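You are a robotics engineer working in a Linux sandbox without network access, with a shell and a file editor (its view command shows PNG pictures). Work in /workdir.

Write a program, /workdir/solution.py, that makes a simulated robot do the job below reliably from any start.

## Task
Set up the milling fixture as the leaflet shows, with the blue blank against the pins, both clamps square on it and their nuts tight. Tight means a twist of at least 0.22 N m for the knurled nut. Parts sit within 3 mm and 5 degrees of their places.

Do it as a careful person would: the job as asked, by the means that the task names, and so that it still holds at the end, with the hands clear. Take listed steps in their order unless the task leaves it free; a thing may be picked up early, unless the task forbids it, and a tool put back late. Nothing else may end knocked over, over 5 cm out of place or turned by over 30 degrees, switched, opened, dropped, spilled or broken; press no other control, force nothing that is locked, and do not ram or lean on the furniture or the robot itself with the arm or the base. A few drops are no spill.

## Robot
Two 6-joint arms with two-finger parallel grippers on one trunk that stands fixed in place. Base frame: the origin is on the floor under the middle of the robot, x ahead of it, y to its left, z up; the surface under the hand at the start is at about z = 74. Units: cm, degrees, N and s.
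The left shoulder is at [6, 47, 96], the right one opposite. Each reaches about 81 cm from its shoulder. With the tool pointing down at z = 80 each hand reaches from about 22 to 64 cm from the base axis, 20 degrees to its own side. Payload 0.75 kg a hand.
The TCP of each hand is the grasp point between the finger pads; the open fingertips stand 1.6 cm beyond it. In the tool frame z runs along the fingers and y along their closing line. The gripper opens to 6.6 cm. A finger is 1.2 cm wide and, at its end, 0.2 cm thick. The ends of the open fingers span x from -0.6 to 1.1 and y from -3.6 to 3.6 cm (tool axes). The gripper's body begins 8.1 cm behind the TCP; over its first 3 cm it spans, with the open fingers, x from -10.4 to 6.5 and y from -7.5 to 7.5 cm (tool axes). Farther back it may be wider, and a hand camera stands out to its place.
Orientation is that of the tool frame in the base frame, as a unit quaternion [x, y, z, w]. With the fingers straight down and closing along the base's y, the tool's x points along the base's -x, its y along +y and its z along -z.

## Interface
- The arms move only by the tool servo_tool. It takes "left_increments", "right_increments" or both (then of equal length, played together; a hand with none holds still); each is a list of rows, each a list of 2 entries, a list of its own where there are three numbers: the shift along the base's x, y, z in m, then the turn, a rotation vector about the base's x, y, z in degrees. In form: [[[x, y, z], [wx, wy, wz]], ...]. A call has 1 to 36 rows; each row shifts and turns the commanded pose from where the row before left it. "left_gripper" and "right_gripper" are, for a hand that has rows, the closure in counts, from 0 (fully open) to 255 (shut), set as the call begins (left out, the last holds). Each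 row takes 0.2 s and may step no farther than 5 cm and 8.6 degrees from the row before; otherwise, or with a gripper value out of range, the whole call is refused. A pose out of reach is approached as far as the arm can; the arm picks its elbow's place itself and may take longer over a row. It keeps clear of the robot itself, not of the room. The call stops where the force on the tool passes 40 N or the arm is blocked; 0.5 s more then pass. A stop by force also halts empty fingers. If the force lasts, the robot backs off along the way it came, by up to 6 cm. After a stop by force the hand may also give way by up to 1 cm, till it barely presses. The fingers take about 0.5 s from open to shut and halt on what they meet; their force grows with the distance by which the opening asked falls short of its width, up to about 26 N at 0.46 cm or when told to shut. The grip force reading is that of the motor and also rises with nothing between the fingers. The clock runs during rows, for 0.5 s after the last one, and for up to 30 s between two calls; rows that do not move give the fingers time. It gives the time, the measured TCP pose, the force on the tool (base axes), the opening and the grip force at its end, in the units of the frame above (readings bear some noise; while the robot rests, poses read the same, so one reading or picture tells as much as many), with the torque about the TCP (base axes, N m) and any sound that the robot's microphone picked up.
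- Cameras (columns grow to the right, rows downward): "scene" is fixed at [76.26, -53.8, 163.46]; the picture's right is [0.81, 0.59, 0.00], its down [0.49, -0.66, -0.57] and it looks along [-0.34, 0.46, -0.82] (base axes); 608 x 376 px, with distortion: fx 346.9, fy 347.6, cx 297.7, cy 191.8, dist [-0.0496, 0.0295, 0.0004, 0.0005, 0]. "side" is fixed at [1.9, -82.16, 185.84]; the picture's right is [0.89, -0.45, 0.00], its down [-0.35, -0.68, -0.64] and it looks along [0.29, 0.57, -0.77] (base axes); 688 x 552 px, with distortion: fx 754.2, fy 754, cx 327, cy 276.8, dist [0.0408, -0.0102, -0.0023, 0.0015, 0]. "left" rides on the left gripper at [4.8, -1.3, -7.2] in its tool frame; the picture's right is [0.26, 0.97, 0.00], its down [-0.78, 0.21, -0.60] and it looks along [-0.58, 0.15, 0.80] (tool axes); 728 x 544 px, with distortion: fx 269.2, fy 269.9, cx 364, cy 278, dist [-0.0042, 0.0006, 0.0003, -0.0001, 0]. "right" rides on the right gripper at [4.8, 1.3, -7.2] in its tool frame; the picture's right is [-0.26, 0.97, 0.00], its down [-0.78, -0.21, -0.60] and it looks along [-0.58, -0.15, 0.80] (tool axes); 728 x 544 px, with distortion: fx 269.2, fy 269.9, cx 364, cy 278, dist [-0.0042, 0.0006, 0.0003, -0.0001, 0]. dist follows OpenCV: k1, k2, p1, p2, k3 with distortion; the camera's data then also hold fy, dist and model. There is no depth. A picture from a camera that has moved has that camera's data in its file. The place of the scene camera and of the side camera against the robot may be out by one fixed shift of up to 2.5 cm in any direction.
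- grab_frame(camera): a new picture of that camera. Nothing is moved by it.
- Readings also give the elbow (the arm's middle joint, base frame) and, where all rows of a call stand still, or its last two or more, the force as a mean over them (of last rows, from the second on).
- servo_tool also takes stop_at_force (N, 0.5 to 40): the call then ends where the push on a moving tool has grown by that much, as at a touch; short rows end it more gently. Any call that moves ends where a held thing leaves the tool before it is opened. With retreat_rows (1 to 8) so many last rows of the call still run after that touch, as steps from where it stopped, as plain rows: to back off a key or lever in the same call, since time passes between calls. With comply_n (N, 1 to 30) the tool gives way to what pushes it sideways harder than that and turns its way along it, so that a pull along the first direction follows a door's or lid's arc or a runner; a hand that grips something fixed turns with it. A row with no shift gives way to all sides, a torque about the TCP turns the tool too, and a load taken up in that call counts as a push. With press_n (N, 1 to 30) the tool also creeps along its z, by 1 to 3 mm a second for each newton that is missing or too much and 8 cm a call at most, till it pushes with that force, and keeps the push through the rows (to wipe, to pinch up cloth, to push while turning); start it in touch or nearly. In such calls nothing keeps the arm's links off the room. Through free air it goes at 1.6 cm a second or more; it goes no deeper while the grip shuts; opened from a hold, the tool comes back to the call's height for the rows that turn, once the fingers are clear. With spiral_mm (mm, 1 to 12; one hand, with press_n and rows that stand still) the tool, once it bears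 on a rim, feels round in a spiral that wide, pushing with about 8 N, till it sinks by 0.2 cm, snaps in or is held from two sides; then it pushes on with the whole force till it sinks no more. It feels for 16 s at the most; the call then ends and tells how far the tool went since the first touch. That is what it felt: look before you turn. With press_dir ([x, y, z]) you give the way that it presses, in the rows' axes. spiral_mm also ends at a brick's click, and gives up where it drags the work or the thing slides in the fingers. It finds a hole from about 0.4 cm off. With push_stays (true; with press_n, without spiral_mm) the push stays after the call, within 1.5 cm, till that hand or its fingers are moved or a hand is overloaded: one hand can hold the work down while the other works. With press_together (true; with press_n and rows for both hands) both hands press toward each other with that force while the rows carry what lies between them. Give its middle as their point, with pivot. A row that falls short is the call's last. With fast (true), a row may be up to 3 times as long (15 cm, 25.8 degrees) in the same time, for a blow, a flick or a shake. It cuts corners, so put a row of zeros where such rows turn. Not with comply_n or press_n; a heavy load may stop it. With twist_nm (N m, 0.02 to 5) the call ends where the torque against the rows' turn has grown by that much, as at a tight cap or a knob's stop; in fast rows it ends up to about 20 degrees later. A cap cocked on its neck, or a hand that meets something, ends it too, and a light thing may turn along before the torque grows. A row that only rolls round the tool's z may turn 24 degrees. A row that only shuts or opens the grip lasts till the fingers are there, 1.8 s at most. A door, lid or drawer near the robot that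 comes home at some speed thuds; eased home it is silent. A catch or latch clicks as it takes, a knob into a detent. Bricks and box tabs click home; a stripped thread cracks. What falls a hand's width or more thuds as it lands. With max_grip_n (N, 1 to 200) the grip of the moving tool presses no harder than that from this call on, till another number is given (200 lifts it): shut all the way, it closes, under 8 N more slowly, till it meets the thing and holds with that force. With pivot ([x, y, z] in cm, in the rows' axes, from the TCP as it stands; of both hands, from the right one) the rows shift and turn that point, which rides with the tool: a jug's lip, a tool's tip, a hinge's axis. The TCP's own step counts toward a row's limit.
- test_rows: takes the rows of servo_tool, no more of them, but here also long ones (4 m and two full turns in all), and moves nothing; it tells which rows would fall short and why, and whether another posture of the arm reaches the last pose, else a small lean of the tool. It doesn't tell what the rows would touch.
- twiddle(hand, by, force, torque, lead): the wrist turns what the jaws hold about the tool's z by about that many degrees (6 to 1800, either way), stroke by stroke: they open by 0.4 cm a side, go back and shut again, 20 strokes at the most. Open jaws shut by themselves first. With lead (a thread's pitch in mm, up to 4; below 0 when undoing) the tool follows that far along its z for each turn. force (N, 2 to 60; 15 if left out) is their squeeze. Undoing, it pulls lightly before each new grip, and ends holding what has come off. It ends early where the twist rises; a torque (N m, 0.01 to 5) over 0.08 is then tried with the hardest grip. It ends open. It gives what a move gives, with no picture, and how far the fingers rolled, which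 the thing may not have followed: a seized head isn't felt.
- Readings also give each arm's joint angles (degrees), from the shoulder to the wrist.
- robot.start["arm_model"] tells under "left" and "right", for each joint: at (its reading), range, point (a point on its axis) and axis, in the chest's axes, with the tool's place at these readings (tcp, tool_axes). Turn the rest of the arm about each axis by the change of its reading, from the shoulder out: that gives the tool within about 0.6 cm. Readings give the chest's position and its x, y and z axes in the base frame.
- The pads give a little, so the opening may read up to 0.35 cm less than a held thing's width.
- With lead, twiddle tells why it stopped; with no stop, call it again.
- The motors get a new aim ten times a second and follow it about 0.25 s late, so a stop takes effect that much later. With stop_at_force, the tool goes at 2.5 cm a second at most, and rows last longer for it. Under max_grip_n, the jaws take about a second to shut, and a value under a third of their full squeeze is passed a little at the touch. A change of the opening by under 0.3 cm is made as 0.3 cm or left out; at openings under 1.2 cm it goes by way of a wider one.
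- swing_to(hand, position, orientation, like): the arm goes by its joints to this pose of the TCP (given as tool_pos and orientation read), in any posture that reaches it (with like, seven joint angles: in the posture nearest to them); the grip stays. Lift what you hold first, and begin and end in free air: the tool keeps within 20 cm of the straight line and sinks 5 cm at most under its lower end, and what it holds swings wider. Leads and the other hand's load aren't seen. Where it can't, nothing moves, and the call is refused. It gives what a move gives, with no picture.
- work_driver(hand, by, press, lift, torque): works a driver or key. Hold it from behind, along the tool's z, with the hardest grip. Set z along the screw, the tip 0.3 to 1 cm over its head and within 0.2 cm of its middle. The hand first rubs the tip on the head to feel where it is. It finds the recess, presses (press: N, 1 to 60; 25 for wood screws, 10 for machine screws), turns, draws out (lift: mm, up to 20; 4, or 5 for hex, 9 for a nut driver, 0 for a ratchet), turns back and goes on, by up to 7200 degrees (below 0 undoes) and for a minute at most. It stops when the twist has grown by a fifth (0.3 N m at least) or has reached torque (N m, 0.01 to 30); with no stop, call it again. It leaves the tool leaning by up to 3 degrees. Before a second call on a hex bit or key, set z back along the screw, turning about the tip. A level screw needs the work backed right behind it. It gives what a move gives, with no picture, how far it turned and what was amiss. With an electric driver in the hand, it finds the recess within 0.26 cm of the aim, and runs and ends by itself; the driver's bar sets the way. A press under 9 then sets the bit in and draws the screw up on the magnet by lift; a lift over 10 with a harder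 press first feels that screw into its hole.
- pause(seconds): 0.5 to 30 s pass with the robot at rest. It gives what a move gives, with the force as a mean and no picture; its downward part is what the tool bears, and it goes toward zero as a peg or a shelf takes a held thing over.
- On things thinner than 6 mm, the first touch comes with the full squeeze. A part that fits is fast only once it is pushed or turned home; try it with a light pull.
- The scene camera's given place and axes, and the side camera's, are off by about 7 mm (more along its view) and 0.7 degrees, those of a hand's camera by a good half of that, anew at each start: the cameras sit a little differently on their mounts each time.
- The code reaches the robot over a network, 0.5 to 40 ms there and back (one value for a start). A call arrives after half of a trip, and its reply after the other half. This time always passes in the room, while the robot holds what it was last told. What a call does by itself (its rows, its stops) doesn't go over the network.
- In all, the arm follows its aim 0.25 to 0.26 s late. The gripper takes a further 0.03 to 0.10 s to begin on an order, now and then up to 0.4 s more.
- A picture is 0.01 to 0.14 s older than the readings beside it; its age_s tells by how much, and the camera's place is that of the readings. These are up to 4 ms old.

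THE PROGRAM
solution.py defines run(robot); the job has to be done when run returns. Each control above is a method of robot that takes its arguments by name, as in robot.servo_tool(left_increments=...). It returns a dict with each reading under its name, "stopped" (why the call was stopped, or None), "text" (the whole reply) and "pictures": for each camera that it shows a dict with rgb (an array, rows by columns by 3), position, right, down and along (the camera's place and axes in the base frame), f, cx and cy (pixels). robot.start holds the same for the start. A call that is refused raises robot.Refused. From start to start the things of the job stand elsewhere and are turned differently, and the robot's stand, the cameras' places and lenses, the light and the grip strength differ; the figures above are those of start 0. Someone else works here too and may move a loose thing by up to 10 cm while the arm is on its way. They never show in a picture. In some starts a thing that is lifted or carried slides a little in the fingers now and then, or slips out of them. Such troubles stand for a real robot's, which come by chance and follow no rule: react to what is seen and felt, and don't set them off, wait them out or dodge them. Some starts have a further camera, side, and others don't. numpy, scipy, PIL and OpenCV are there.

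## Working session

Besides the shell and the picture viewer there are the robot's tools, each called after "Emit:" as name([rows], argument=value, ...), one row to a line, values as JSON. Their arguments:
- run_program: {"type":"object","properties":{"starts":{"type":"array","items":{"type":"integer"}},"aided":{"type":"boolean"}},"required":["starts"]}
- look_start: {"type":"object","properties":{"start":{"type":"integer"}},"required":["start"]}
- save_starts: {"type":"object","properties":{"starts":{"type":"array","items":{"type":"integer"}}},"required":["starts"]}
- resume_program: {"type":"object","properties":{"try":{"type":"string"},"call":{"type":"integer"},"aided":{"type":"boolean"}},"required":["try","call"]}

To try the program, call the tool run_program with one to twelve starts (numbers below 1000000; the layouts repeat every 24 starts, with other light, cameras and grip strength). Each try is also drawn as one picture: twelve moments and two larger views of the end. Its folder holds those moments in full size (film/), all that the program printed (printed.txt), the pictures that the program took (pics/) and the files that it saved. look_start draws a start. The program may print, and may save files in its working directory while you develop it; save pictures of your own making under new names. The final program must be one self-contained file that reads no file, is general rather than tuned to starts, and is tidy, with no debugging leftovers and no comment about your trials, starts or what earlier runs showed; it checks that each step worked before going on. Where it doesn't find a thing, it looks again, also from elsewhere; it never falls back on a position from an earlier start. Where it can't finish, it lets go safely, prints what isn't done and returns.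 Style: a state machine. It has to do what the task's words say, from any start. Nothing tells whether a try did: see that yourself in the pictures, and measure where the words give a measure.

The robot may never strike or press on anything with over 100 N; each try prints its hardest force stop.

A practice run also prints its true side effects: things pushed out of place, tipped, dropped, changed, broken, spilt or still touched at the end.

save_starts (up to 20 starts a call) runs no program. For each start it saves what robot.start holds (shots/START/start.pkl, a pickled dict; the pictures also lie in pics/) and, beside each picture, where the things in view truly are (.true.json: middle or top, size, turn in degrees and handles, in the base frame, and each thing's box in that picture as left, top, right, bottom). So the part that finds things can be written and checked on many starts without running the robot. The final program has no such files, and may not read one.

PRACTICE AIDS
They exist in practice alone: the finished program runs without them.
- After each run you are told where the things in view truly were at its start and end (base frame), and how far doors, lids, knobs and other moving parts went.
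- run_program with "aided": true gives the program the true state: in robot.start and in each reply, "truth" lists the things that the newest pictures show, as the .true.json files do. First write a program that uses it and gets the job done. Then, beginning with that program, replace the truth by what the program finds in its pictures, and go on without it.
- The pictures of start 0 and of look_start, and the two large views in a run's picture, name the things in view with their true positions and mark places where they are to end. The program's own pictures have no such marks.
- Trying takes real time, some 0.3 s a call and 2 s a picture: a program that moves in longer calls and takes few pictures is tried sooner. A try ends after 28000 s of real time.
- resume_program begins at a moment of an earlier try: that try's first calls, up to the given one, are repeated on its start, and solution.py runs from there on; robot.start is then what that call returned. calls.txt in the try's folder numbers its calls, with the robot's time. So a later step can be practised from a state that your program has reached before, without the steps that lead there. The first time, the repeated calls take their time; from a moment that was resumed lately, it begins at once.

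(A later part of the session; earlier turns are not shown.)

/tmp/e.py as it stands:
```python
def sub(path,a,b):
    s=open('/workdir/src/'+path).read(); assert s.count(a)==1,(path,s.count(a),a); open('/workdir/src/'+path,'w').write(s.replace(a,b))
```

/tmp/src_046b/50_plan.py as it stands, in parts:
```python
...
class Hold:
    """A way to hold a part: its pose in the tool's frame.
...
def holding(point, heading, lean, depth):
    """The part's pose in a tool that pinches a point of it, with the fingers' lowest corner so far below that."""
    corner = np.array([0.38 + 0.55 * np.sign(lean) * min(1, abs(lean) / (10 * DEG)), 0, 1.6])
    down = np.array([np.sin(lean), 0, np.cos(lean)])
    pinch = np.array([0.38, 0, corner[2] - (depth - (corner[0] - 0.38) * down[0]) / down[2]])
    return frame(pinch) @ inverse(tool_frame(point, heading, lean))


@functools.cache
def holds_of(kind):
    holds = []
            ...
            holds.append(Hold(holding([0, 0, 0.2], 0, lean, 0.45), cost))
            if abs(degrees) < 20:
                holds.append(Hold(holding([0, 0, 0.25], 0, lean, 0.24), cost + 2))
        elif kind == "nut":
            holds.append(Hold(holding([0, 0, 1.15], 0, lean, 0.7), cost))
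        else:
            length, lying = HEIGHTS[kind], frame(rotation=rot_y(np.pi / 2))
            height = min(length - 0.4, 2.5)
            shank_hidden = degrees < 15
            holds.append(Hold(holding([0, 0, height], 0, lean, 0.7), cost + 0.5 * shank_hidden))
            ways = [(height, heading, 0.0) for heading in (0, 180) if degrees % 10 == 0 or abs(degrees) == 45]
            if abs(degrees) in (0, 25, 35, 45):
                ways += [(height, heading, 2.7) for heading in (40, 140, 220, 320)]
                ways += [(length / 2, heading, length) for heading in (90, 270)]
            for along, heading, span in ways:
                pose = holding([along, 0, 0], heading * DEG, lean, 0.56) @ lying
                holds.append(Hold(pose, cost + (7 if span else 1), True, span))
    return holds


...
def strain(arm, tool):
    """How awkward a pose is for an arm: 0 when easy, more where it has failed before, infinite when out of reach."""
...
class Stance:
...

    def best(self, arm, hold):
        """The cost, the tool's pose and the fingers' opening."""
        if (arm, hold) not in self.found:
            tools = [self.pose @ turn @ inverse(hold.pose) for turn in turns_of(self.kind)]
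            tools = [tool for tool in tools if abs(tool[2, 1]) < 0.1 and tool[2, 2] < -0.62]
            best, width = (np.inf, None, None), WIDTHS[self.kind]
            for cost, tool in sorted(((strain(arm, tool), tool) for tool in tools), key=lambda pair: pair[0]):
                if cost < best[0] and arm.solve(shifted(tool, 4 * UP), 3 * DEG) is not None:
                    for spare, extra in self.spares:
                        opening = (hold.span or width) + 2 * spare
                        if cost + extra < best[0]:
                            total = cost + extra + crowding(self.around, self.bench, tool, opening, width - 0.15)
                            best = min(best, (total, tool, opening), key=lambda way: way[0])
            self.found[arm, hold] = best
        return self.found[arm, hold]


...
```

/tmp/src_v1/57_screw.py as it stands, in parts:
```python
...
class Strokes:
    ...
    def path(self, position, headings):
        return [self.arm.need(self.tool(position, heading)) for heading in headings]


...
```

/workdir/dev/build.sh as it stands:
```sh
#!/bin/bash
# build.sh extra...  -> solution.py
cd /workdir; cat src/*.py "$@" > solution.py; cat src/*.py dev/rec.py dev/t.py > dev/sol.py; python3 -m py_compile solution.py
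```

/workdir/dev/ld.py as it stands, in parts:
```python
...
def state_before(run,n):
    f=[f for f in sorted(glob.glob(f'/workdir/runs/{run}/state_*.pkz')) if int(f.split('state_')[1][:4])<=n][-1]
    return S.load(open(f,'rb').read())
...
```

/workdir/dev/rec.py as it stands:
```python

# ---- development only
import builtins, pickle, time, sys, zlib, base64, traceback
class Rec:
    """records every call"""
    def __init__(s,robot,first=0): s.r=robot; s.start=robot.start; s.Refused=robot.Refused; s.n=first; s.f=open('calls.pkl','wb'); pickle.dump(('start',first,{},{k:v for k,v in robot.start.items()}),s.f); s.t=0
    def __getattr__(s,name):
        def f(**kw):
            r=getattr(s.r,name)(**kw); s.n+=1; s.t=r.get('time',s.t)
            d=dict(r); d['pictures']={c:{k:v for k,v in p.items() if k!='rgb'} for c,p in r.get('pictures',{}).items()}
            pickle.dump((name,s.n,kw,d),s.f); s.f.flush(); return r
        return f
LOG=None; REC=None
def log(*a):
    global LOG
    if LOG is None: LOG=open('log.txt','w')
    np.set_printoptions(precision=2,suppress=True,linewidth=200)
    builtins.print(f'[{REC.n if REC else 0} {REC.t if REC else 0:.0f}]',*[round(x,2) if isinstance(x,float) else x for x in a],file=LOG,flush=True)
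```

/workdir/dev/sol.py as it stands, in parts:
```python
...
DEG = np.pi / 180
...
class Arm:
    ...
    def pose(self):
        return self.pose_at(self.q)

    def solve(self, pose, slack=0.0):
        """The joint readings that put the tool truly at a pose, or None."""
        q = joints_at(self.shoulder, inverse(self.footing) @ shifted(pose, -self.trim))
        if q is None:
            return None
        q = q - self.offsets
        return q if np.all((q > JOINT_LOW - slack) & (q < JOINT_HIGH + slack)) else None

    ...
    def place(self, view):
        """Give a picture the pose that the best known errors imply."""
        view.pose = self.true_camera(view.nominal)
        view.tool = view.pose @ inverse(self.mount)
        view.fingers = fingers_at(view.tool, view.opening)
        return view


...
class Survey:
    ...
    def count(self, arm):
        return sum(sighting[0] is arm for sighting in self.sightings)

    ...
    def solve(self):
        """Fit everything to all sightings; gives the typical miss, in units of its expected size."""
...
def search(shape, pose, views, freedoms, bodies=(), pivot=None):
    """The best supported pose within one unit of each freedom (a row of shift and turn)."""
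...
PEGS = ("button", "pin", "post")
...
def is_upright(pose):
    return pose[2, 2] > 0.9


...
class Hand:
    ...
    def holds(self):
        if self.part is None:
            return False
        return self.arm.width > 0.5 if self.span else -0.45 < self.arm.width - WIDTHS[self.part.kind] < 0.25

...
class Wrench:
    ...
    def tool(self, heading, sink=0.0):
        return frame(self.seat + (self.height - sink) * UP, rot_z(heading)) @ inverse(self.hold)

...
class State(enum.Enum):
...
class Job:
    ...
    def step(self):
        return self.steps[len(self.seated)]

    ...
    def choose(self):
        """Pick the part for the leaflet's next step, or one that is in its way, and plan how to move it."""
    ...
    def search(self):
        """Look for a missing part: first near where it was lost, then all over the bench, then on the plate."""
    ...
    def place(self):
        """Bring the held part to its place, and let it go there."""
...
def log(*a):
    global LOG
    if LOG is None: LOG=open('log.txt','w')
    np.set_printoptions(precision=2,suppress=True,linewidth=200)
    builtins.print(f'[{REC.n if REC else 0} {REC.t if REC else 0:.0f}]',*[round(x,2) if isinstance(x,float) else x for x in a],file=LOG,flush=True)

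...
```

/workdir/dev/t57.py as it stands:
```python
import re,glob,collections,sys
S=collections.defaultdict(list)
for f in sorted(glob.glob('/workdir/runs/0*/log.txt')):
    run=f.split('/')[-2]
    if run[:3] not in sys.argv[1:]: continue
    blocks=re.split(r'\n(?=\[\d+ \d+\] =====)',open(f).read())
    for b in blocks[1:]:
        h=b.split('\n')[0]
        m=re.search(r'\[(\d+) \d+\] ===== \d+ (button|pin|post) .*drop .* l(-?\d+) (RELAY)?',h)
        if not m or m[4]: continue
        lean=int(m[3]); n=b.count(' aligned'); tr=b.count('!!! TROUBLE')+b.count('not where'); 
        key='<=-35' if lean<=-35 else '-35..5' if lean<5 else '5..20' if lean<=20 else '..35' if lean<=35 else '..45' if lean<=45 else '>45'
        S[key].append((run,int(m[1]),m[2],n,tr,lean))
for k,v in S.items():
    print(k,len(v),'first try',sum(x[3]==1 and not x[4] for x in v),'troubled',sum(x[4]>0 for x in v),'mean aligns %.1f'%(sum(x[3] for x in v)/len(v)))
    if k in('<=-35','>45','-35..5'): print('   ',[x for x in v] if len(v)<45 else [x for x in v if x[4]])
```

```bash
cd /workdir; cat > dev/t58.py <<'E'
import re,glob,collections,sys
for f in sorted(glob.glob('/workdir/runs/0*/log.txt')):
    run=f.split('/')[-2]
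    if run[:3] not in sys.argv[1:]: continue
    blocks=re.split(r'\n(?=\[\d+ \d+\] =====)',open(f).read())
    for b in blocks[1:]:
        h=b.split('\n')[0]
        m=re.search(r'\[(\d+) \d+\] ===== \d+ (button|pin|post) .*pick .* l(-?\d+) drop .* l(-?\d+) (RELAY)?',h)
        if not m: continue
        lean=int(m[4]); pl=int(m[3])
        if abs(lean-pl)<20 and lean>-35: continue
        tr=re.findall(r'\[(\d+) \d+\] PRINT (.*)',b)
        print(run,m[1],m[2],pl,lean,m[5] or '',re.search(r'cost [\d.]+',h)[0],b.count(' aligned'),[(a,t[-28:]) for a,t in tr])
E
python3 dev/t58.py 035 045 046 047; ls dev/w
```

```text
035_start64 185 pin 40 -50  cost 1.9 1 []
035_start68 107 button 40 -50  cost 5.9 1 [('128', 'tton is not where it was put'), ('182', 'rch: no button is to be seen'), ('231', 'rch: no button is to be seen'), ('280', 'rch: no button is to be seen'), ('329', 'rch: no button is to be seen'), ('329', 'a button is not in its place'), ('329', 'e: a pin is not in its place'), ('329', 'e: a pin is not in its place'), ('329', 'e: a pin is not in its place'), ('329', ': a post is not in its place'), ('329', ': a post is not in its place'), ('329', ' a blank is not in its place'), ('329', ' a clamp is not in its place'), ('329', ' a clamp is not in its place'), ('329', 'a washer is not in its place'), ('329', 'a washer is not in its place'), ('329', 'e: a nut is not in its place'), ('329', 'e: a nut is not in its place')]
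035_start69 141 button 40 -50  cost 2.4 1 []
035_start70 101 button 40 -50  cost 2.4 3 []
035_start71 189 post -50 -50  cost 7.4 1 []
045_start73 197 post -50 -50  cost 3.7 3 []
045_start75 159 pin 40 -50  cost 1.9 3 []
045_start76 174 pin 40 -50  cost 1.8 1 []
045_start77 169 button 5 -25 RELAY cost 21.3 0 [('175', 'he fingers missed the button')]
045_start77 224 button -5 25 RELAY cost 21.7 0 [('230', 'he fingers missed the button'), ('279', 'o hand can get at the button')]
045_start77 325 button 5 -25 RELAY cost 24.5 0 [('329', 'he fingers missed the button'), ('378', 'o hand can get at the button'), ('430', 'rch: no button is to be seen'), ('472', 'o hand can get at the button'), ('518', 'a button is not in its place'), ('518', 'e: a pin is not in its place'), ('518', 'e: a pin is not in its place'), ('518', 'e: a pin is not in its place'), ('518', ': a post is not in its place'), ('518', ': a post is not in its place'), ('518', ' a blank is not in its place'), ('518', ' a clamp is not in its place'), ('518', ' a clamp is not in its place'), ('518', 'a washer is not in its place'), ('518', 'a washer is not in its place'), ('518', 'e: a nut is not in its place'), ('518', 'e: a nut is not in its place')]
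045_start78 127 button 40 -50  cost 2.4 1 []
046_start80 111 button -40 50  cost 4.7 1 []
046_start82 212 post -50 -50  cost 4.0 2 []
046_start84 145 button 40 -50  cost 2.5 1 []
046_start88 158 pin 40 -50  cost 1.9 2 []
046_start89 112 button 35 -10 RELAY cost 16.0 1 []
046_start89 125 button 40 -50  cost 2.4 1 []
047_start100 157 pin 40 -50  cost 1.8 13 [('170', 'in has turned in the fingers'), ('199', 'place: the pin did not go in'), ('244', 'place: the pin did not go in'), ('288', 'place: the pin did not go in')]
047_start100 350 pin 40 -50  cost 1.9 1 []
047_start102 121 button 40 -50  cost 2.4 1 []
047_start92 101 button 40 -50  cost 3.8 2 [('127', 'tton is not where it was put')]
047_start92 174 button 40 -50  cost 5.7 2 []
047_start92 214 button 40 -50  cost 6.0 2 [('223', 'on has turned in the fingers'), ('237', 'on has turned in the fingers')]
047_start92 248 button 40 -50  cost 6.2 3 []
047_start92 316 pin 40 -50  cost 4.7 1 []
047_start93 108 button 15 -15 RELAY cost 15.4 1 []
047_start93 123 button 40 -50  cost 2.4 0 [('131', 'pose is now the measured one')]
047_start93 155 button 40 -50  cost 2.4 4 []
047_start94 102 button 40 -50  cost 2.4 1 []
047_start95 141 button -45 -45  cost 5.6 0 [('150', 'on has turned in the fingers'), ('153', 'not seen between the fingers'), ('156', 'not seen between the fingers')]
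047_start95 182 button 40 -50  cost 2.5 3 []
047_start95 303 post -50 -50  cost 7.4 3 []
047_start97 205 post -50 -50  cost 3.8 3 []
047_start99 155 pin 40 -50  cost 1.9 1 []
w_013_start0.pkl
w_013_start1.pkl
w_013_start10.pkl
w_013_start11.pkl
w_013_start2.pkl
w_013_start3.pkl
w_013_start4.pkl
w_013_start5.pkl
w_013_start6.pkl
w_013_start7.pkl
w_013_start8.pkl
w_013_start9.pkl
```

```bash
cd /workdir; cat src/30_shapes.py
```

```text
# ---------------------------------------------------------------- shapes

def circle(radius, height, count=24):
    angles = (np.arange(count) + 0.5) * 2 * np.pi / count
    return np.c_[radius * np.cos(angles), radius * np.sin(angles), np.full(count, height)]


def box(xs, ys, zs):
    return np.array(list(itertools.product(xs, ys, zs)), float)


def rectangle(xs, ys, height):
    return box(xs, ys, [height])[[0, 1, 3, 2]]


def between(start, end, spacing):
    count = max(1, round(np.linalg.norm(np.subtract(end, start)) / spacing))
    return start + np.subtract(end, start) * ((np.arange(count) + 0.5) / count)[:, None]


class Shape:
    """A body made of convex solids, with the edges by which a camera knows it."""

    def __init__(self, spacing=0.2):
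        self.spacing = spacing
        self.solids, self.barrels = [], []
        self.corners, self.points, self.tangents = np.zeros((3, 0, 3))

    def solid(self, corners):
        self.solids.append(np.unique(ConvexHull(corners).equations.round(3), axis=0))
        self.corners = np.vstack([self.corners, corners])
        self.middle = (self.corners.min(axis=0) + self.corners.max(axis=0)) / 2
        self.radius = np.linalg.norm(self.corners - self.middle, axis=1).max()
        return self

    def edges(self, starts, ends):
        for start, end in zip(starts, ends):
            points = between(start, end, self.spacing)
            self.points = np.vstack([self.points, points])
            self.tangents = np.vstack([self.tangents, np.tile(unit(end - start), (len(points), 1))])
        return self

    def loop(self, corners):
        return self.edges(corners, np.roll(corners, -1, axis=0))

    def rim(self, radius, height):
        return self.loop(circle(radius, height, max(16, round(2 * np.pi * radius / self.spacing))))

    def barrel(self, radius, bottom, top):
        self.barrels.append((radius, between([0, 0, bottom], [0, 0, top], self.spacing)))
        return self.solid(np.vstack([circle(radius, bottom, 16), circle(radius, top, 16)]))

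    def cap(self, radius, top, bevel):
        """The chamfered end of a barrel."""
        rings = [circle(radius, top - 0.5, 16), circle(radius, top - bevel, 16), circle(radius - bevel, top, 16)]
        return self.solid(np.vstack(rings)).rim(radius - bevel, top)

    def prism(self, near, far):
        return self.solid(np.vstack([near, far])).loop(near).loop(far).edges(near, far)

    def block(self, xs, ys, zs):
        return self.prism(rectangle(xs, ys, zs[0]), rectangle(xs, ys, zs[1]))

    def skin(self):
        """Points on the body that anything running into it would meet."""
        sides = [axis[::2] + offset for radius, axis in self.barrels for offset in circle(radius, 0, 8)]
        return np.vstack([self.points[::2], *sides])

    def distance(self, points):
        """How far points in the shape's frame lie outside it, at the least."""
        return np.min([(points @ planes[:, :3].T + planes[:, 3]).max(axis=-1) for planes in self.solids], axis=0)

    def hides(self, points, eye, margin):
        """Which points lie behind the shape, grown by a margin; all in the shape's frame."""
        hidden = np.zeros(len(points), bool)
        for planes in self.solids:
            gap = points @ planes[:, :3].T + planes[:, 3] - margin
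            slope = (eye - points) @ planes[:, :3].T
            cross = -gap / np.where(slope == 0, 1e-9, slope)
            enter = np.where(slope < 0, cross, 0).max(axis=1).clip(min=0)
            hidden |= enter < np.where(slope >= 0, cross, 1).min(axis=1).clip(max=1)
        return hidden

    def outline(self, eye):
        """Points and directions of the edges and silhouettes seen from an eye; all in the shape's frame."""
        points, tangents = [self.points], [self.tangents]
        for radius, axis in self.barrels:
            turn = np.arccos(min(1, radius / max(np.hypot(*eye[:2]), 1e-6)))
            for angle in np.arctan2(eye[1], eye[0]) + np.array([turn, -turn]):
                points.append(axis + radius * np.array([np.cos(angle), np.sin(angle), 0]))
                tangents.append(np.tile(UP, (len(axis), 1)))
        points, tangents = np.vstack(points), np.vstack(tangents)
        seen = ~self.hides(points, eye, -0.015) & (np.abs((unit(eye - points) * tangents).sum(axis=1)) < 0.97)
        return points[seen], tangents[seen]


SHANK, HEAD_RADIUS, SHANK_RADIUS = 1.4, 0.7, 0.39


def peg_shape(length, bevel):
    tip, neck = 0.12, SHANK + 0.04
    shape = Shape(0.16).barrel(SHANK_RADIUS, tip, neck).barrel(HEAD_RADIUS, neck, length - bevel)
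    return shape.rim(SHANK_RADIUS, tip).rim(HEAD_RADIUS, neck).cap(HEAD_RADIUS, length, bevel)


def nut_shape():
    """A knurled disc on a hub."""
    shape = Shape(0.25).barrel(0.9, 0, 0.58).barrel(1.51, 0.58, 1.64)
    return shape.cap(1.51, 1.7, 0.06).rim(1.51, 0.58).rim(0.48, 1.7)


def clamp_shape():
    """A strap clamp, its slot on the z axis and its nose toward -x."""
    side = np.array([[-2.8, 0, 0], [5.2, 0, 0], [5.2, 0, 1.2], [-1.5, 0, 1.2], [-2.8, 0, 0.5]])
    slot = circle(0.475, 1.2, 16)
    slot[:, 0] += 0.25 * np.sign(slot[:, 0])
    return Shape(0.25).prism(side - [0, 1.2, 0], side + [0, 1.2, 0]).loop(slot)


def finger_shape(side):
    """A finger, its pad in the plane y = 0."""
    shape = Shape(0.5)
    sections = [rectangle(xs, side * np.array(ys), z) for xs, ys, z in (
        ((-0.2, 0.95), (0, 0.2), 1.6), ((-2.2, 2.15), (0.5, 2.5), -4.0), ((-2.6, 3.3), (0.6, 2.9), -5.2),
        ((-2.0, 3.0), (0.7, 2.9), -7.3))]
    for near, far in zip(sections, sections[1:]):
        shape.prism(near, far)
    return shape


def plate_shape():
    shape = Shape(0.5).block((-8, 8), (-12, 12), (-PLATE_HEIGHT, 0))
    for corner in box((-6.7, 6.7), (-10.7, 10.7), [0]):
        shape.prism(corner + circle(0.7, 0, 8), corner + circle(0.7, 0.7, 8))
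    return shape


def board_shape():
    shape = Shape(0.5).block((-6, 6), (-2.5, 2.5), (0, 0.8))
    for x in (-3, 3):
        shape.solid(np.vstack([circle(0.8, 0.8, 8), circle(0.8, 1.7, 8)]) + [x, 0, 0])
    return shape


def leaflet_shape():
    """A sheet that leans back from its foot on the y axis, with the base under it."""
    sheet = np.array([[0, -21, 0.3], [0, 21, 0.3], [14.1, 21, 26.7], [14.1, -21, 26.7]])
    shape = Shape(0.8).solid(np.vstack([sheet, rectangle((0, 19.5), (-21, 21), 0)])).loop(sheet)
    shape.skin = np.vstack([between(a, b, 2) for a, b in zip(between(*sheet[:2], 2), between(*sheet[:1:-1], 2))])
    return shape


def palm_shape():
    """The gripper behind its fingers: rail, camera, bracket and motor."""
    shape = Shape().solid(box((-3, 3.5), (-7.5, 7.5), (-11, -7.3))).solid(box((3.5, 6.8), (-3, 3), (-11, -6.3)))
    return shape.solid(box((-10.4, 0), (-3, 3), (-15, -9))).solid(box((-4.5, 5), (-4.5, 4.5), (-24, -11)))


SHAPES = {
    "button": peg_shape(2.6, 0.06),
    "pin": peg_shape(3.6, 0.2),
    "post": peg_shape(3.8, 0.06),
    "blank": Shape(0.4).block((-1.9, 1.9), (-7.5, 7.5), (0, 1.2)),
    "clamp": clamp_shape(),
    "washer": Shape().barrel(1.1, 0, 0.4).rim(1.1, 0.38).rim(1.1, 0.02).rim(0.44, 0.38),
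    "nut": nut_shape(),
    "stud": Shape().barrel(0.39, 0, 4.85).rim(0.39, 4.85),
    "stand": Shape(0.7).block((-7, 7), (-7.5, 7.5), (0, 2.2)),
    "board": board_shape(),
    "plate": plate_shape(),
    "leaflet": leaflet_shape(),
}
FINGERS, PALM = {side: finger_shape(side) for side in (1, -1)}, palm_shape()


def fingers_at(tool, opening):
    return [(FINGERS[side], tool @ frame([0, side * opening / 2, 0])) for side in FINGERS]


# ---------------------------------------------------------------- fitting shapes to pictures

def edge_field(view):
    """Per pixel, how clear an edge runs through it, as a vector at twice the angle of the edge's normal."""
    if view.field is None:
        tone = np.log(cv2.GaussianBlur(view.rgb.astype(np.float32), (0, 0), 0.8) + 25)
        tone += 4 * (tone - tone.mean(axis=2, keepdims=True))
        dx, dy = cv2.Sobel(tone, -1, 1, 0, scale=1 / 8), cv2.Sobel(tone, -1, 0, 1, scale=1 / 8)
        doubled = np.stack([(dx * dx - dy * dy).mean(axis=2), 2 * (dx * dy).mean(axis=2)], axis=-1)
        size = np.linalg.norm(doubled, axis=2) + 1e-9
        ridge = np.maximum(np.sqrt(size) - 0.9 * cv2.GaussianBlur(np.sqrt(size), (0, 0), 2.0), 0)
        view.field = doubled * (ridge / (ridge + 0.008) / size)[..., None]
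    return view.field


def in_sight(view, points, bodies):
    """Which points are in the picture and hidden neither by the hand's fingers nor by the given bodies."""
    pixels = view.project(points)
    seen = np.all((pixels > 4) & (pixels < np.array(view.rgb.shape[1::-1]) - 5), axis=1)
    seen &= (points - view.eye) @ view.pose[:3, 2] > 2
    way = unit(points.mean(axis=0) - view.eye)
    spread = np.linalg.norm(points - points.mean(axis=0), axis=1).max()
    for shape, pose in [*view.fingers, *bodies]:
        if np.linalg.norm(np.cross(carry(pose, shape.middle) - view.eye, way)) < shape.radius + spread:
            back = inverse(pose)
            seen &= ~shape.hides(carry(back, points + 0.15 * unit(view.eye - points)), carry(back, view.eye), 0.04)
    return seen


class Trace:
    """A shape's outline in a picture, and how it moves when the shape does."""

    def __init__(self, view, shape, pose, bodies=()):
        self.view = view
        points, tangents = shape.outline(carry(inverse(pose), view.eye))
        points, tangents = carry(pose, points), tangents @ pose[:3, :3].T
        seen = in_sight(view, points, bodies)
        self.points, self.share = points[seen], seen.mean()
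        self.pixels = view.project(self.points)
        self.along = unit(view.project(self.points + 0.01 * tangents[seen]) - self.pixels)
        self.normals = self.along[:, ::-1] * [1, -1]

    def motion(self, freedoms, pivot):
        """Pixels moved per unit of each freedom: freedom by point by axis."""
        moved = self.points + 0.01 * (freedoms[:, None, :3] + np.cross(freedoms[:, None, 3:], self.points - pivot))
        return (self.view.project(moved) - self.pixels) / 0.01

    def support(self, pixels):
        """How well edges in the picture bear out each point, from -1 to 1."""
        x, y = self.normals.T
        return (sample(edge_field(self.view), pixels, 0) * np.stack([x * x - y * y, 2 * x * y], axis=1)).sum(axis=-1)

    def steps(self, offsets):
        """The change of colour across the outline, at offsets along its normals."""
        across = np.r_[offsets - 0.6, offsets + 0.6][:, None, None] * self.normals[:, None, None]
        along = np.array([-1.0, 0, 1.0])[:, None] * self.along[:, None, None]
        colours = sample(self.view.rgb.astype(np.float32), self.pixels[:, None, None] + across + along, 0).mean(axis=2)
        step = np.linalg.norm(colours[:, :len(offsets)] - colours[:, len(offsets):], axis=-1)
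        return step / (step.max(axis=1, keepdims=True) + 0.06 * (colours.mean(axis=(1, 2))[:, None] + 25))


def traces_of(shape, pose, views, bodies):
    return [trace for trace in (Trace(view, shape, pose, bodies) for view in views) if len(trace.points) >= 8]


def support_of(traces):
    return np.concatenate([trace.support(trace.pixels) for trace in traces]).mean() if traces else 0.0


def moved(pose, step, pivot):
    return frame(pivot + step[:3], rot(step[3:])) @ shifted(pose, -pivot)


def search(shape, pose, views, freedoms, bodies=(), pivot=None):
    """The best supported pose within one unit of each freedom (a row of shift and turn)."""
    pivot = carry(pose, shape.middle) if pivot is None else pivot
    traces = traces_of(shape, pose, views, bodies)
    if not traces:
        return pose
    motions = [trace.motion(freedoms, pivot) for trace in traces]
    counts = np.max([np.linalg.norm(motion, axis=2).mean(axis=1) for motion in motions], axis=0) / 1.2
    counts = np.ceil(counts / max(1, (np.prod(2 * counts + 1) / 4000) ** (1 / len(counts)))).astype(int)
    grid = np.array(list(itertools.product(*[np.linspace(-1, 1, 2 * count + 1) for count in counts])))
    total = sum(trace.support(trace.pixels + np.tensordot(grid, motion, 1)).sum(axis=1)
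                for trace, motion in zip(traces, motions))
    total = total / sum(len(trace.points) for trace in traces) - 0.02 * (grid ** 2).sum(axis=1)
    return moved(pose, grid[total.argmax()] @ freedoms, pivot)


def refine(shape, pose, views, freedoms, bodies=(), pivot=None):
    """Fit a pose that is right to about two pixels; gives it with its support."""
    pivot = carry(pose, shape.middle) if pivot is None else pivot
    offsets, total = np.arange(-3.5, 3.6, 0.5), np.zeros(len(freedoms))
    for width in (1.5, 1.0):
        traces = traces_of(shape, pose, views, bodies)
        if not traces:
            return pose, 0.0
        design = np.vstack([(trace.motion(freedoms, pivot) * trace.normals).sum(axis=2).T for trace in traces])
        steps = np.vstack([trace.steps(offsets) for trace in traces]) ** 3
        change = np.zeros(len(freedoms))
        for _ in range(10):
            weights = steps * np.exp(-0.5 * ((offsets - (design @ change)[:, None]) / width) ** 2)
            mass = weights.sum(axis=1) + 1e-9
            weighted = design.T * mass / (mass + 0.5)
            change = np.linalg.solve(weighted @ design + 8 * np.eye(len(change)),
                                     weighted @ (weights @ offsets / mass) - 8 * total)
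        pose, total = moved(pose, change @ freedoms, pivot), total + change
    return pose, support_of(traces_of(shape, pose, views, bodies))


def fit_shape(shape, pose, views, coarse, fine, bodies, pivot=None):
    """Search within coarse freedoms and refine within fine ones; a long shape is also tried along its length."""
    def fit_from(start):
        for span in (1, 0.35):
            start = search(shape, start, views, coarse * span, bodies, pivot)
        return refine(shape, start, views, fine, bodies, pivot)

    best, sizes = fit_from(pose), np.ptp(shape.corners, axis=0)
    if sizes.max() > 3 * np.median(sizes):
        along = np.r_[3.5 * best[0][:3, sizes.argmax()], 0, 0, 0]
        other = fit_from(search(shape, best[0], views, along[None], bodies))
        best = other if other[1] > best[1] + 0.03 else best
    return best


def level_freedoms(shift, turn=0.0, rise=0.0):
    sizes = np.array([shift, shift, rise, 0, 0, turn])
    return np.diag(sizes)[sizes > 0]
```

```bash
cd /workdir; python3 dev/t57.py 032 035 045 046 047 | cut -c1-200 | grep -v '^   '; cat > dev/t59.py <<'E'
# planning for lying pegs: sequence of carries
import sys,re,glob; sys.path.insert(0,'/workdir/dev')
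from ld import *
def desc(T): return f"h{np.arctan2(-T[0,1],T[1,1])/DEG:.0f} l{np.arctan2(-T[2,0],-T[2,2])/DEG:.0f}"
cases=[('035_start64',185),('035_start68',107),('035_start69',141),('035_start70',101),('045_start73',197),('045_start75',159),('045_start76',174),('045_start78',127),('046_start80',111),('046_start89',112),('047_start92',101),('047_start92',174),('047_start92',316),('047_start93',108),('047_start95',141),('047_start95',182),('047_start95',303),('047_start97',205),('046_start82',212)]
k=int(sys.argv[1]) if len(sys.argv)>1 else None
for run,n in (cases if k is None else cases[k::2]):
    job=state_before(run,n); out=[]; t0=time.time()
    for a in job.arms: a.failed=[]
    for i in range(4):
        r=job.choose()
        if r is not State.PICK: out.append(r.name); break
        p=job.plan; fin=p.place is job.step[1]
        out.append(f"{job.part.kind} {p.arm.side[0]} c{p.cost:.1f} {desc(p.pick)} q6={p.arm.solve(p.pick)[5]/DEG:.0f} q5={p.arm.solve(p.pick)[4]/DEG:.0f} > {desc(p.drop)} {'' if fin else 'hole' if p.place.entry else 'flat'} {'rough' if p.hold.span else ''}")
        if fin: break
        job.part.pose=p.place.pose
    print(run,n,f'{time.time()-t0:.0f}s',' | '.join(out),flush=True)
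E
(python3 dev/t59.py 0 > /tmp/a0 2>&1 & python3 dev/t59.py 1 > /tmp/a1 2>&1; wait); cat /tmp/a0 /tmp/a1 | sort
```

```text
..35 75 first try 48 troubled 1 mean aligns 1.5
5..20 201 first try 136 troubled 3 mean aligns 1.4
..45 45 first try 30 troubled 0 mean aligns 1.6
<=-35 29 first try 12 troubled 6 mean aligns 2.1
>45 3 first try 3 troubled 0 mean aligns 1.0
-35..5 1 first try 1 troubled 0 mean aligns 1.0
035_start64 185 0s pin l c1.9 h-1 l40 q6=-133 q5=39 > h165 l-50  
035_start68 107 3s button r c5.9 h-68 l40 q6=145 q5=97 > h150 l-50  
035_start69 141 0s button r c2.4 h113 l40 q6=-106 q5=42 > h-164 l-50  
035_start70 101 1s button r c2.4 h4 l40 q6=99 q5=47 > h180 l-50  
045_start73 197 1s post r c3.7 h-166 l-50 q6=-83 q5=33 > h-106 l-50  
045_start75 159 0s pin l c1.9 h43 l40 q6=-129 q5=78 > h165 l-50  
045_start76 174 0s pin r c1.8 h21 l40 q6=90 q5=44 > h-179 l-50  
045_start78 127 0s button r c2.4 h0 l40 q6=112 q5=49 > h-180 l-50  
046_start80 111 0s button l c4.7 h-98 l-40 q6=20 q5=42 > h15 l50  
046_start82 212 1s post r c4.0 h-164 l-50 q6=-87 q5=34 > h-104 l-50  
046_start89 112 4s button l c16.0 h-39 l35 q6=27 q5=30 > h-68 l-10 flat rough | button r c2.4 h22 l40 q6=89 q5=32 > h-166 l-50  
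047_start92 101 0s button l c3.8 h-113 l40 q6=97 q5=40 > h135 l-50  
047_start92 174 1s button r c5.7 h-86 l40 q6=150 q5=97 > h120 l-50  
047_start92 316 0s pin r c4.7 h-69 l40 q6=146 q5=97 > h-90 l-50  
047_start93 108 4s button l c15.4 h-21 l15 q6=3 q5=47 > h-68 l-15 flat rough | button r c2.4 h22 l40 q6=98 q5=39 > h-164 l-50  
047_start95 141 1s button l c5.4 h-15 l30 q6=-48 q5=34 > h-30 l30  
047_start95 182 0s button r c2.5 h22 l40 q6=82 q5=35 > h-165 l-50  
047_start95 303 5s post r c7.4 h-165 l-50 q6=-85 q5=35 > h-120 l-50  
047_start97 205 1s post r c3.8 h-166 l-50 q6=-83 q5=33 > h-106 l-50  
```

```bash
cd /workdir; cp -r src /tmp/src_047; python3 - <<'E'
exec(open('/tmp/e.py').read())
sub('50_plan.py','''            shank_hidden = degrees < 15
            holds.append(Hold(holding([0, 0, height], 0, lean, 0.7), cost + 0.5 * shank_hidden))
''','''            pose = holding([0, 0, height], 0, lean, 0.7)
            holds.append(Hold(pose, cost + blindness(pose)))
''')
sub('50_plan.py','''                holds.append(Hold(pose, cost + (7 if span else 1), True, span))
''','''                holds.append(Hold(pose, cost + (7 if span else 1 + blindness(pose)), True, span))
''')
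sub('50_plan.py','''@functools.cache
def holds_of''','''def blindness(pose):
    """The cost of holding a peg so that the camera does not see its shank, or sees the peg end on."""
    lean = np.arctan2(-pose[0, 2], -pose[2, 2])
    return 0.5 * (lean < 15 * DEG) + 5 * (-55 * DEG < lean < -20 * DEG)


@functools.cache
def holds_of''')
E
bash dev/build.sh dev/rec.py dev/t.py; python3 - <<'E'
import sys; sys.path.insert(0,'/workdir/dev')
from ld import *
for h in holds_of('pin'):
    if not h.span: print(h.lying, round(np.arctan2(-h.pose[0,2],-h.pose[2,2])/DEG), round(h.cost,1), end=' | ')
E
(python3 dev/t59.py 0 > /tmp/a0 2>&1 & python3 dev/t59.py 1 > /tmp/a1 2>&1; wait); echo; cat /tmp/a0 /tmp/a1 | sort
```

```text
False 0 0.5 | True 90 1.0 | True -90 1.5 | False 10 0.5 | True 100 1.0 | True -80 1.5 | False 18 0.1 | False 25 0.2 | False 30 0.3 | True 120 1.3 | True -60 1.8 | False 35 0.5 | False 40 0.6 | True 130 1.6 | True -50 7.1 | False 45 1.0 | True 135 2.0 | True -45 7.5 | False 50 1.7 | True 140 2.7 | True -40 8.2 | False -10 1.3 | True 80 1.8 | True -100 2.3 | False -18 1.4 | False -25 6.5 | False -30 6.6 | True 60 2.1 | True -120 2.6 | False -35 6.8 | False -40 6.9 | True 50 2.4 | True -130 2.9 | False -45 7.3 | True 45 2.8 | True -135 3.3 | False -50 8.0 | True 40 3.5 | True -140 4.0 | 
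035_start64 185 4s pin l c7.4 h-1 l40 q6=-133 q5=39 > h165 l-50  
035_start68 107 3s button r c11.4 h-68 l40 q6=145 q5=97 > h150 l-50  
035_start69 141 0s button r c3.0 h-67 l-40 q6=72 q5=42 > h16 l50  
035_start70 101 1s button l c3.4 h-176 l-40 q6=71 q5=51 > h-15 l50  
045_start73 197 1s post r c4.2 h14 l45 q6=82 q5=35 > h74 l45  
045_start75 159 2s pin l c7.4 h43 l40 q6=-129 q5=78 > h165 l-50  
045_start76 174 3s pin r c7.3 h21 l50 q6=109 q5=45 > h166 l-40  
045_start78 127 5s button r c7.9 h0 l40 q6=112 q5=49 > h-180 l-50  
046_start80 111 0s button l c4.7 h-98 l-40 q6=20 q5=42 > h15 l50  
046_start82 212 1s post r c4.7 h16 l45 q6=77 q5=36 > h76 l45  
046_start89 112 4s button l c16.9 h-39 l35 q6=27 q5=30 > h45 l-25 flat rough | button r c3.0 h-45 l-40 q6=64 q5=60 > h14 l50  
047_start92 101 4s button l c9.3 h-113 l40 q6=97 q5=40 > h135 l-50  
047_start92 174 1s button r c6.4 h94 l-40 q6=-30 q5=98 > h135 l50  
047_start92 316 2s pin r c10.2 h-69 l40 q6=146 q5=97 > h-90 l-50  
047_start93 108 4s button l c16.2 h-21 l15 q6=3 q5=47 > h23 l-15 flat rough | button r c3.0 h-67 l-40 q6=73 q5=41 > h16 l50  
047_start95 141 1s button l c5.4 h-15 l30 q6=-48 q5=34 > h-30 l30  
047_start95 182 0s button l c3.0 h-158 l-40 q6=69 q5=60 > h-15 l50  
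047_start95 303 4s post r c8.1 h15 l50 q6=93 q5=35 > h60 l50  
047_start97 205 1s post r c4.3 h14 l45 q6=82 q5=35 > h74 l45  
```

```bash
cd /workdir; sed -i 's/ + 5 \* (-55 \* DEG < lean/ + 9 * (-55 * DEG < lean/' src/50_plan.py; bash dev/build.sh dev/rec.py dev/t.py; (python3 dev/t59.py 0 > /tmp/a0 2>&1 & python3 dev/t59.py 1 > /tmp/a1 2>&1; wait); echo; cat /tmp/a0 /tmp/a1 | sort
```

```text
035_start64 185 3s pin l c10.1 h179 l0 q6=132 q5=46 > h-67 l0 flat  | pin r c2.7 h-67 l-40 q6=68 q5=41 > h105 l50  
035_start68 107 3s button r c15.4 h-68 l40 q6=145 q5=97 > h150 l-50  
035_start69 141 0s button r c3.0 h-67 l-40 q6=72 q5=42 > h16 l50  
035_start70 101 1s button l c3.4 h-176 l-40 q6=71 q5=51 > h-15 l50  
045_start73 197 1s post r c4.2 h14 l45 q6=82 q5=35 > h74 l45  
045_start75 159 3s pin l c9.8 h-137 l0 q6=81 q5=52 > h-45 l0 flat  | pin r c2.0 h-45 l-40 q6=64 q5=57 > h105 l50  
045_start76 174 3s pin l c10.0 h-159 l0 q6=106 q5=49 > h-90 l0 flat  | pin r c2.1 h-90 l-40 q6=67 q5=28 > h106 l50  
045_start78 127 4s button l c10.8 h-180 l0 q6=119 q5=63 > h-90 l0 flat  | button r c3.5 h-90 l-40 q6=68 q5=23 > h-30 l50  
046_start80 111 0s button l c4.7 h-98 l-40 q6=20 q5=42 > h15 l50  
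046_start82 212 1s post r c4.7 h16 l45 q6=77 q5=36 > h76 l45  
046_start89 112 3s button l c16.9 h-39 l35 q6=27 q5=30 > h45 l-25 flat rough | button r c3.0 h-45 l-40 q6=64 q5=60 > h14 l50  
047_start92 101 4s button l c13.3 h-113 l40 q6=97 q5=40 > h135 l-50  
047_start92 174 1s button r c6.4 h94 l-40 q6=-30 q5=98 > h135 l50  
047_start92 316 2s pin r c14.2 h-69 l40 q6=146 q5=97 > h-90 l-50  
047_start93 108 4s button l c16.2 h-21 l15 q6=3 q5=47 > h23 l-15 flat rough | button r c3.0 h-67 l-40 q6=73 q5=41 > h16 l50  
047_start95 141 1s button l c5.4 h-15 l30 q6=-48 q5=34 > h-30 l30  
047_start95 182 0s button l c3.0 h-158 l-40 q6=69 q5=60 > h-15 l50  
047_start95 303 4s post r c8.1 h15 l50 q6=93 q5=35 > h60 l50  
047_start97 205 1s post r c4.3 h14 l45 q6=82 q5=35 > h74 l45  
```

```bash
cd /workdir; cp /tmp/src_047/50_plan.py src/50_plan.py; python3 - <<'E'
exec(open('/tmp/e.py').read())
sub('50_plan.py','''    def best(self, arm, hold):
''','''    def effort(self, arm, tool):
        """The strain of a pose, and more where the hand's camera would see a standing peg end on."""
        return strain(arm, tool) + 9 * (self.kind in PEGS and is_upright(self.pose) and tool[2, 0] > 0.4)

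    def best(self, arm, hold):
''')
sub('50_plan.py','sorted(((strain(arm, tool), tool) for tool in tools), key','sorted(((self.effort(arm, tool), tool) for tool in tools), key')
E
bash dev/build.sh dev/rec.py dev/t.py; (python3 dev/t59.py 0 > /tmp/a0 2>&1 & python3 dev/t59.py 1 > /tmp/a1 2>&1; wait); echo; cat /tmp/a0 /tmp/a1 | sort
```

```text
035_start64 185 6s pin l c10.1 h179 l0 q6=132 q5=46 > h-67 l0 flat  | pin r c2.7 h-67 l-40 q6=68 q5=41 > h105 l50  
035_start68 107 4s button r c14.9 h-68 l40 q6=145 q5=97 > h150 l-50  
035_start69 141 0s button r c3.0 h-67 l-40 q6=72 q5=42 > h16 l50  
035_start70 101 1s button l c3.4 h-176 l-40 q6=71 q5=51 > h-15 l50  
045_start73 197 1s post r c4.2 h14 l45 q6=82 q5=35 > h74 l45  
045_start75 159 6s pin l c9.8 h-137 l0 q6=81 q5=52 > h-45 l0 flat  | pin r c2.0 h-45 l-40 q6=64 q5=57 > h105 l50  
045_start76 174 5s pin l c9.7 h21 l0 q6=-73 q5=49 > h-90 l0 flat  | pin l c2.0 h90 l-40 q6=-56 q5=29 > h-14 l50  
045_start78 127 8s button r c10.5 h0 l0 q6=59 q5=62 > h90 l0 flat  | button r c3.3 h-90 l-40 q6=54 q5=26 > h-30 l50  
046_start80 111 0s button l c4.7 h-98 l-40 q6=20 q5=42 > h15 l50  
046_start82 212 1s post r c4.7 h16 l45 q6=77 q5=36 > h76 l45  
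046_start89 112 4s button l c16.9 h-39 l35 q6=27 q5=30 > h45 l-25 flat rough | button r c3.0 h-45 l-40 q6=64 q5=60 > h14 l50  
047_start92 101 4s button l c12.8 h-113 l40 q6=97 q5=40 > h135 l-50  
047_start92 174 1s button r c6.4 h94 l-40 q6=-30 q5=98 > h135 l50  
047_start92 316 3s pin r c13.7 h-69 l40 q6=146 q5=97 > h-90 l-50  
047_start93 108 4s button l c16.2 h-21 l15 q6=3 q5=47 > h23 l-15 flat rough | button r c3.0 h-67 l-40 q6=73 q5=41 > h16 l50  
047_start95 141 1s button l c5.4 h-15 l30 q6=-48 q5=34 > h-30 l30  
047_start95 182 0s button l c3.0 h-158 l-40 q6=69 q5=60 > h-15 l50  
047_start95 303 4s post r c8.1 h15 l50 q6=93 q5=35 > h60 l50  
047_start97 205 1s post r c4.3 h14 l45 q6=82 q5=35 > h74 l45  
```

```bash
cd /workdir; sed -i 's/strain(arm, tool) + 9 \* (self.kind/strain(arm, tool) + 12 * (self.kind/' src/50_plan.py; bash dev/build.sh dev/rec.py dev/t.py; (python3 dev/t59.py 0 > /tmp/a0 2>&1 & python3 dev/t59.py 1 > /tmp/a1 2>&1; wait); cat /tmp/a0 /tmp/a1 | sort | grep -E '68|92'; awk -F'[][ ]' '$2>=205 && $2<=262' runs/047_start99/log.txt | cut -c1-200; python3 dev/sheet.py 047_start99 205 262 4
```

```text
035_start64 185 6s pin l c10.1 h179 l0 q6=132 q5=46 > h-67 l0 flat  | pin r c2.7 h-67 l-40 q6=68 q5=41 > h105 l50  
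035_start68 107 4s button r c17.9 h-68 l40 q6=145 q5=97 > h150 l-50  
047_start92 101 4s button l c15.8 h-113 l40 q6=97 q5=40 > h135 l-50  
047_start92 174 1s button r c6.4 h94 l-40 q6=-30 q5=98 > h135 l50  
047_start92 316 3s pin r c16.7 h-69 l40 q6=146 q5=97 > h-90 l-50  
[206 307]  see PICK blank 0.96 [ 1.   0.7 -1.5] 0.1 trim [0. 0. 0.]
[209 312]  took [-0.3 -0.5 -1.2] w 3.74
[212 318]  held 0.95 [-0.   0.3 -0.6] [ 0.1 -0.   0. ] trim [0. 0. 0.] w 3.74 
[213 319]  aligned [ 0.3  0.5 -0.3] [ 0.  -0.2  0.4] F [0.3 2.5 0.7]
[214 321]  brought [-0.7 -0.5  2.8] [-0.   0.   0.2] F [-1.2 -2.5  7.3]
[217 324]  see CHECK blank 0.95 [-0.  -2.  -0.1] 0.1 trim [0. 0. 0.]
[217 324] ===== 8 blank [31.5   1.3  74.52] left cost 0.6 open 5.2/4.9 pick [31.5   0.92 75.72] h-90 l0 drop [42.72  9.29 79.33] h-90 l0  cpu 0
[220 334]  see PICK blank 0.40 [-3.3  2.9 -0.4] 0.0 trim [0. 0. 0.]
[222 337]  took [ 0.3  0.4 -0.7] w 3.74
[225 341]  held 0.60 [26.6 -0.4 -0.5] [-0.1 -0.7 -0.1] trim [ 0.1  0.  -0.2] w 3.74 
[228 345]  aligned [1.5 6.4 6.2] [0.7 0.5 0.9] F [-5.8  8.3 14.5]
[229 347]  brought [ 1.8  6.4 20.1] [0.6 0.3 0.8] F [-13.2  15.7  24.4]
[232 350]  brought [ 2.   6.4 24.9] [0.6 0.1 0.9] F [-15.6  19.   28.7]
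[233 352]  pushed [ 6.2  5.4 23.5] [-0.1 -0.6  1. ] want [-3.    0.01 -1.  ] F [-6.1 12.  29.2]
[234 355]  pushed [ 6.   0.7 23.2] [-0.7 -1.3  0.6] want [-2.97  6.01 -2.  ] F [-5.3  5.3 25.8]
[240 362]  see PLACED1 blank 0.17 [ -1.2 -19.7   0. ] 1.7
[246 372]  see PLACED3 blank 0.41 [2.  8.6 0. ] -12.5
[246 372] !!! TROUBLE check the blank does not sit in its place
[246 372] PRINT check: the blank does not sit in its place
[248 374] recover -> CHOOSE
[248 374] ===== 8 blank [42.92 10.53 78.13] left cost 1.3 open 5.2/4.9 pick [42.92 10.52 79.54] h-103 l18 drop [42.72  9.66 79.54] h-90 l18  cpu 0
[250 377]  see PICK blank 0.67 [ 5.8 27.5  2.1] -0.3 trim [ 0.1 -0.1 -0.4]
[250 377] ===== 8 blank [43.5  13.28 78.34] left cost 3.5 open 5.2/4.9 pick [43.32 12.48 79.67] h77 l10 drop [42.72  8.86 79.46] h90 l10  cpu 0
[252 385]  see PICK blank 0.79 [ 2.8  6.2 -1. ] -0.5 trim [-0.4 -0.1  0.1]
[254 389]  took [0.1 0.4 0.9] w 3.92
[257 392]  held 0.76 [ 0.3 -0.3 -2.7] [-0.3  1.7 -0.8] trim [0. 0. 0.] w 3.92 
[260 396]  aligned [-0.7  1.2 -1.2] [ 0.2  0.2 -0.1] F [-1.   0.7 -4. ]
[261 397]  brought [0.1 1.  1.3] [ 0.1 -0.2 -0.2] F [-0.7 -0.1  2.3]
[262 398]  brought [ 1.5 -0.2  5.9] [-0.1 -0.4  0.3] F [-4.   5.4  6.4]
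11
```

View /tmp/m.png

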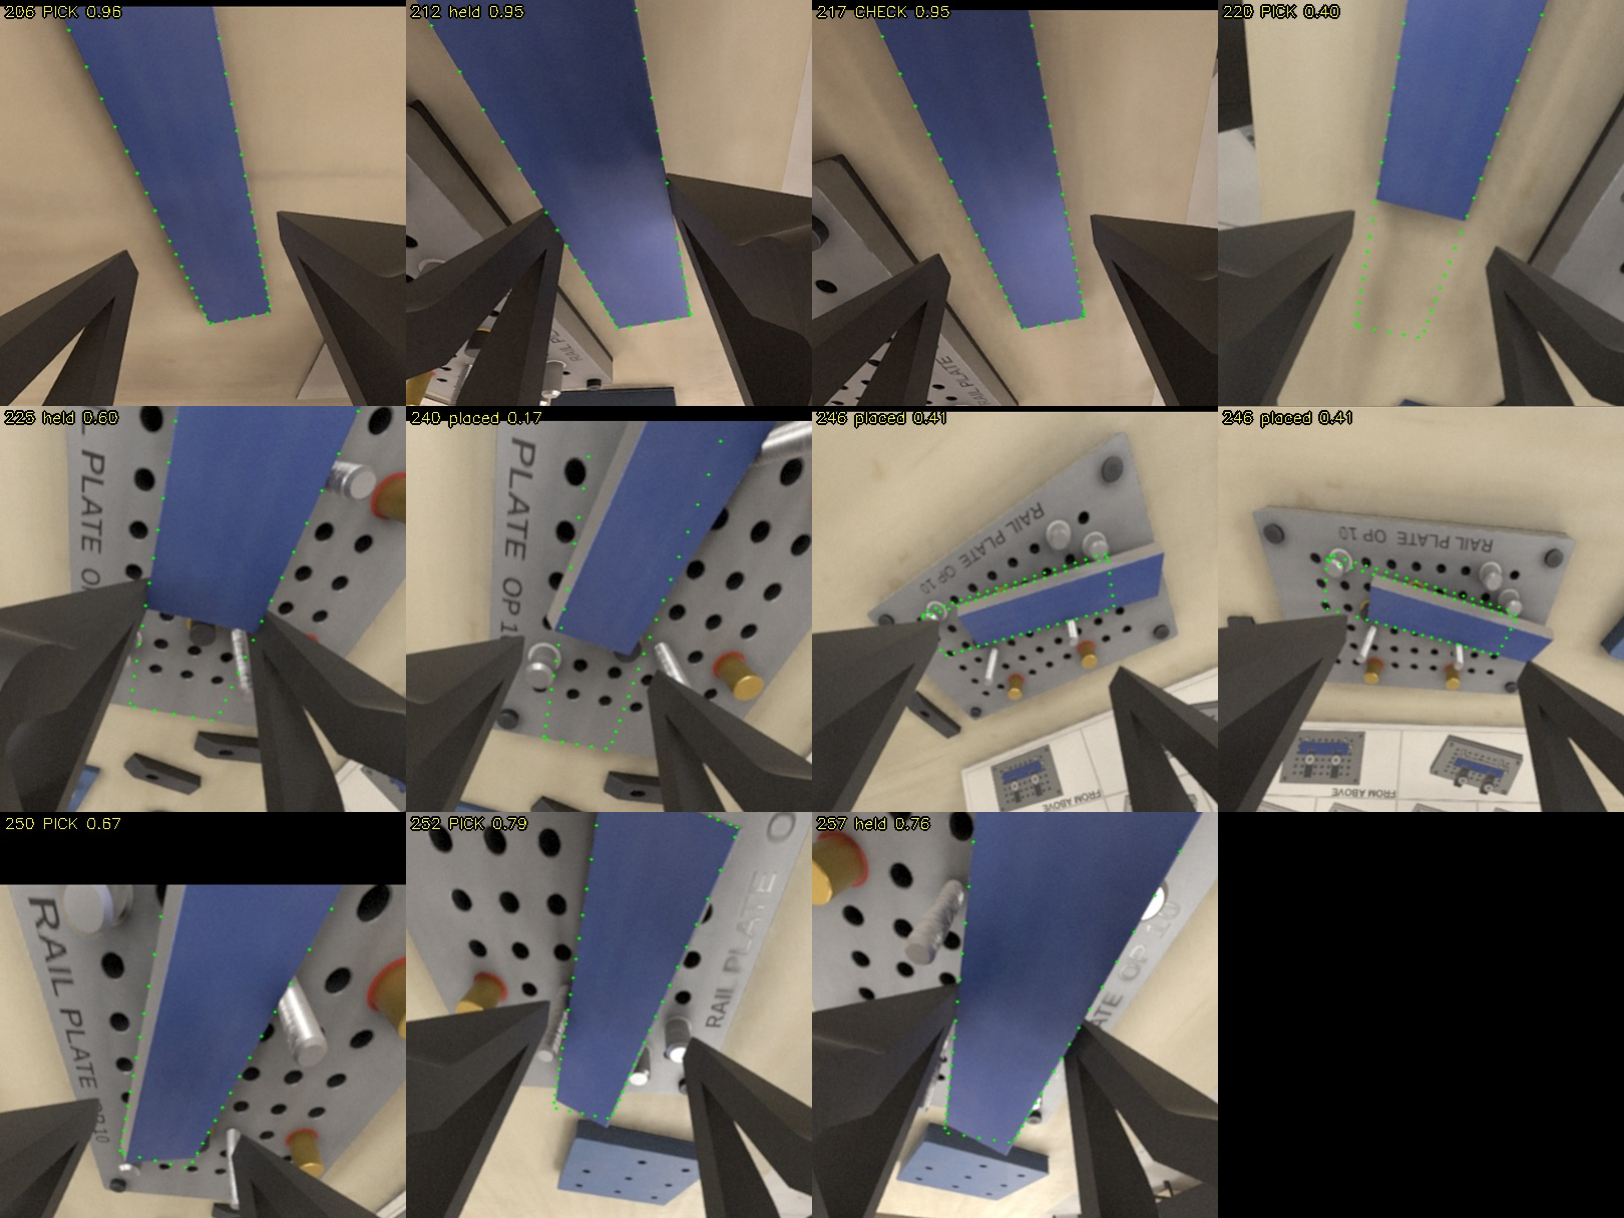

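```bash
cd /workdir; for k in blank clamp; do echo $k; grep -H -E "see (PICK|DRAG|CHECK) $k" runs/0{26,30,32,35,45,46,47}_start*/log.txt | awk '{print $6, $0}' | sort -n | cut -c1-130 | awk '$1<0.62' ; grep -h -E "see (PICK|DRAG|CHECK) $k" runs/0{26,30,32,35,45,46,47}_start*/log.txt | wc -l; done
```

```text
blank
0.20 runs/046_start91/log.txt:[244 348]  see DRAG blank 0.20 [-8.5 37.7  1.4] -3.4 trim [0. 0. 0.]
0.40 runs/047_start99/log.txt:[220 334]  see PICK blank 0.40 [-3.3  2.9 -0.4] 0.0 trim [0. 0. 0.]
170
clamp
0.04 runs/030_start49/log.txt:[594 892]  see PICK clamp 0.04 [-6.9  0.1  0. ] 2.1 trim [0. 0. 0.]
0.16 runs/026_start36/log.txt:[252 388]  see PICK clamp 0.16 [-13.4  11.1  -0.2] -11.9 trim [0. 0. 0.]
235
```

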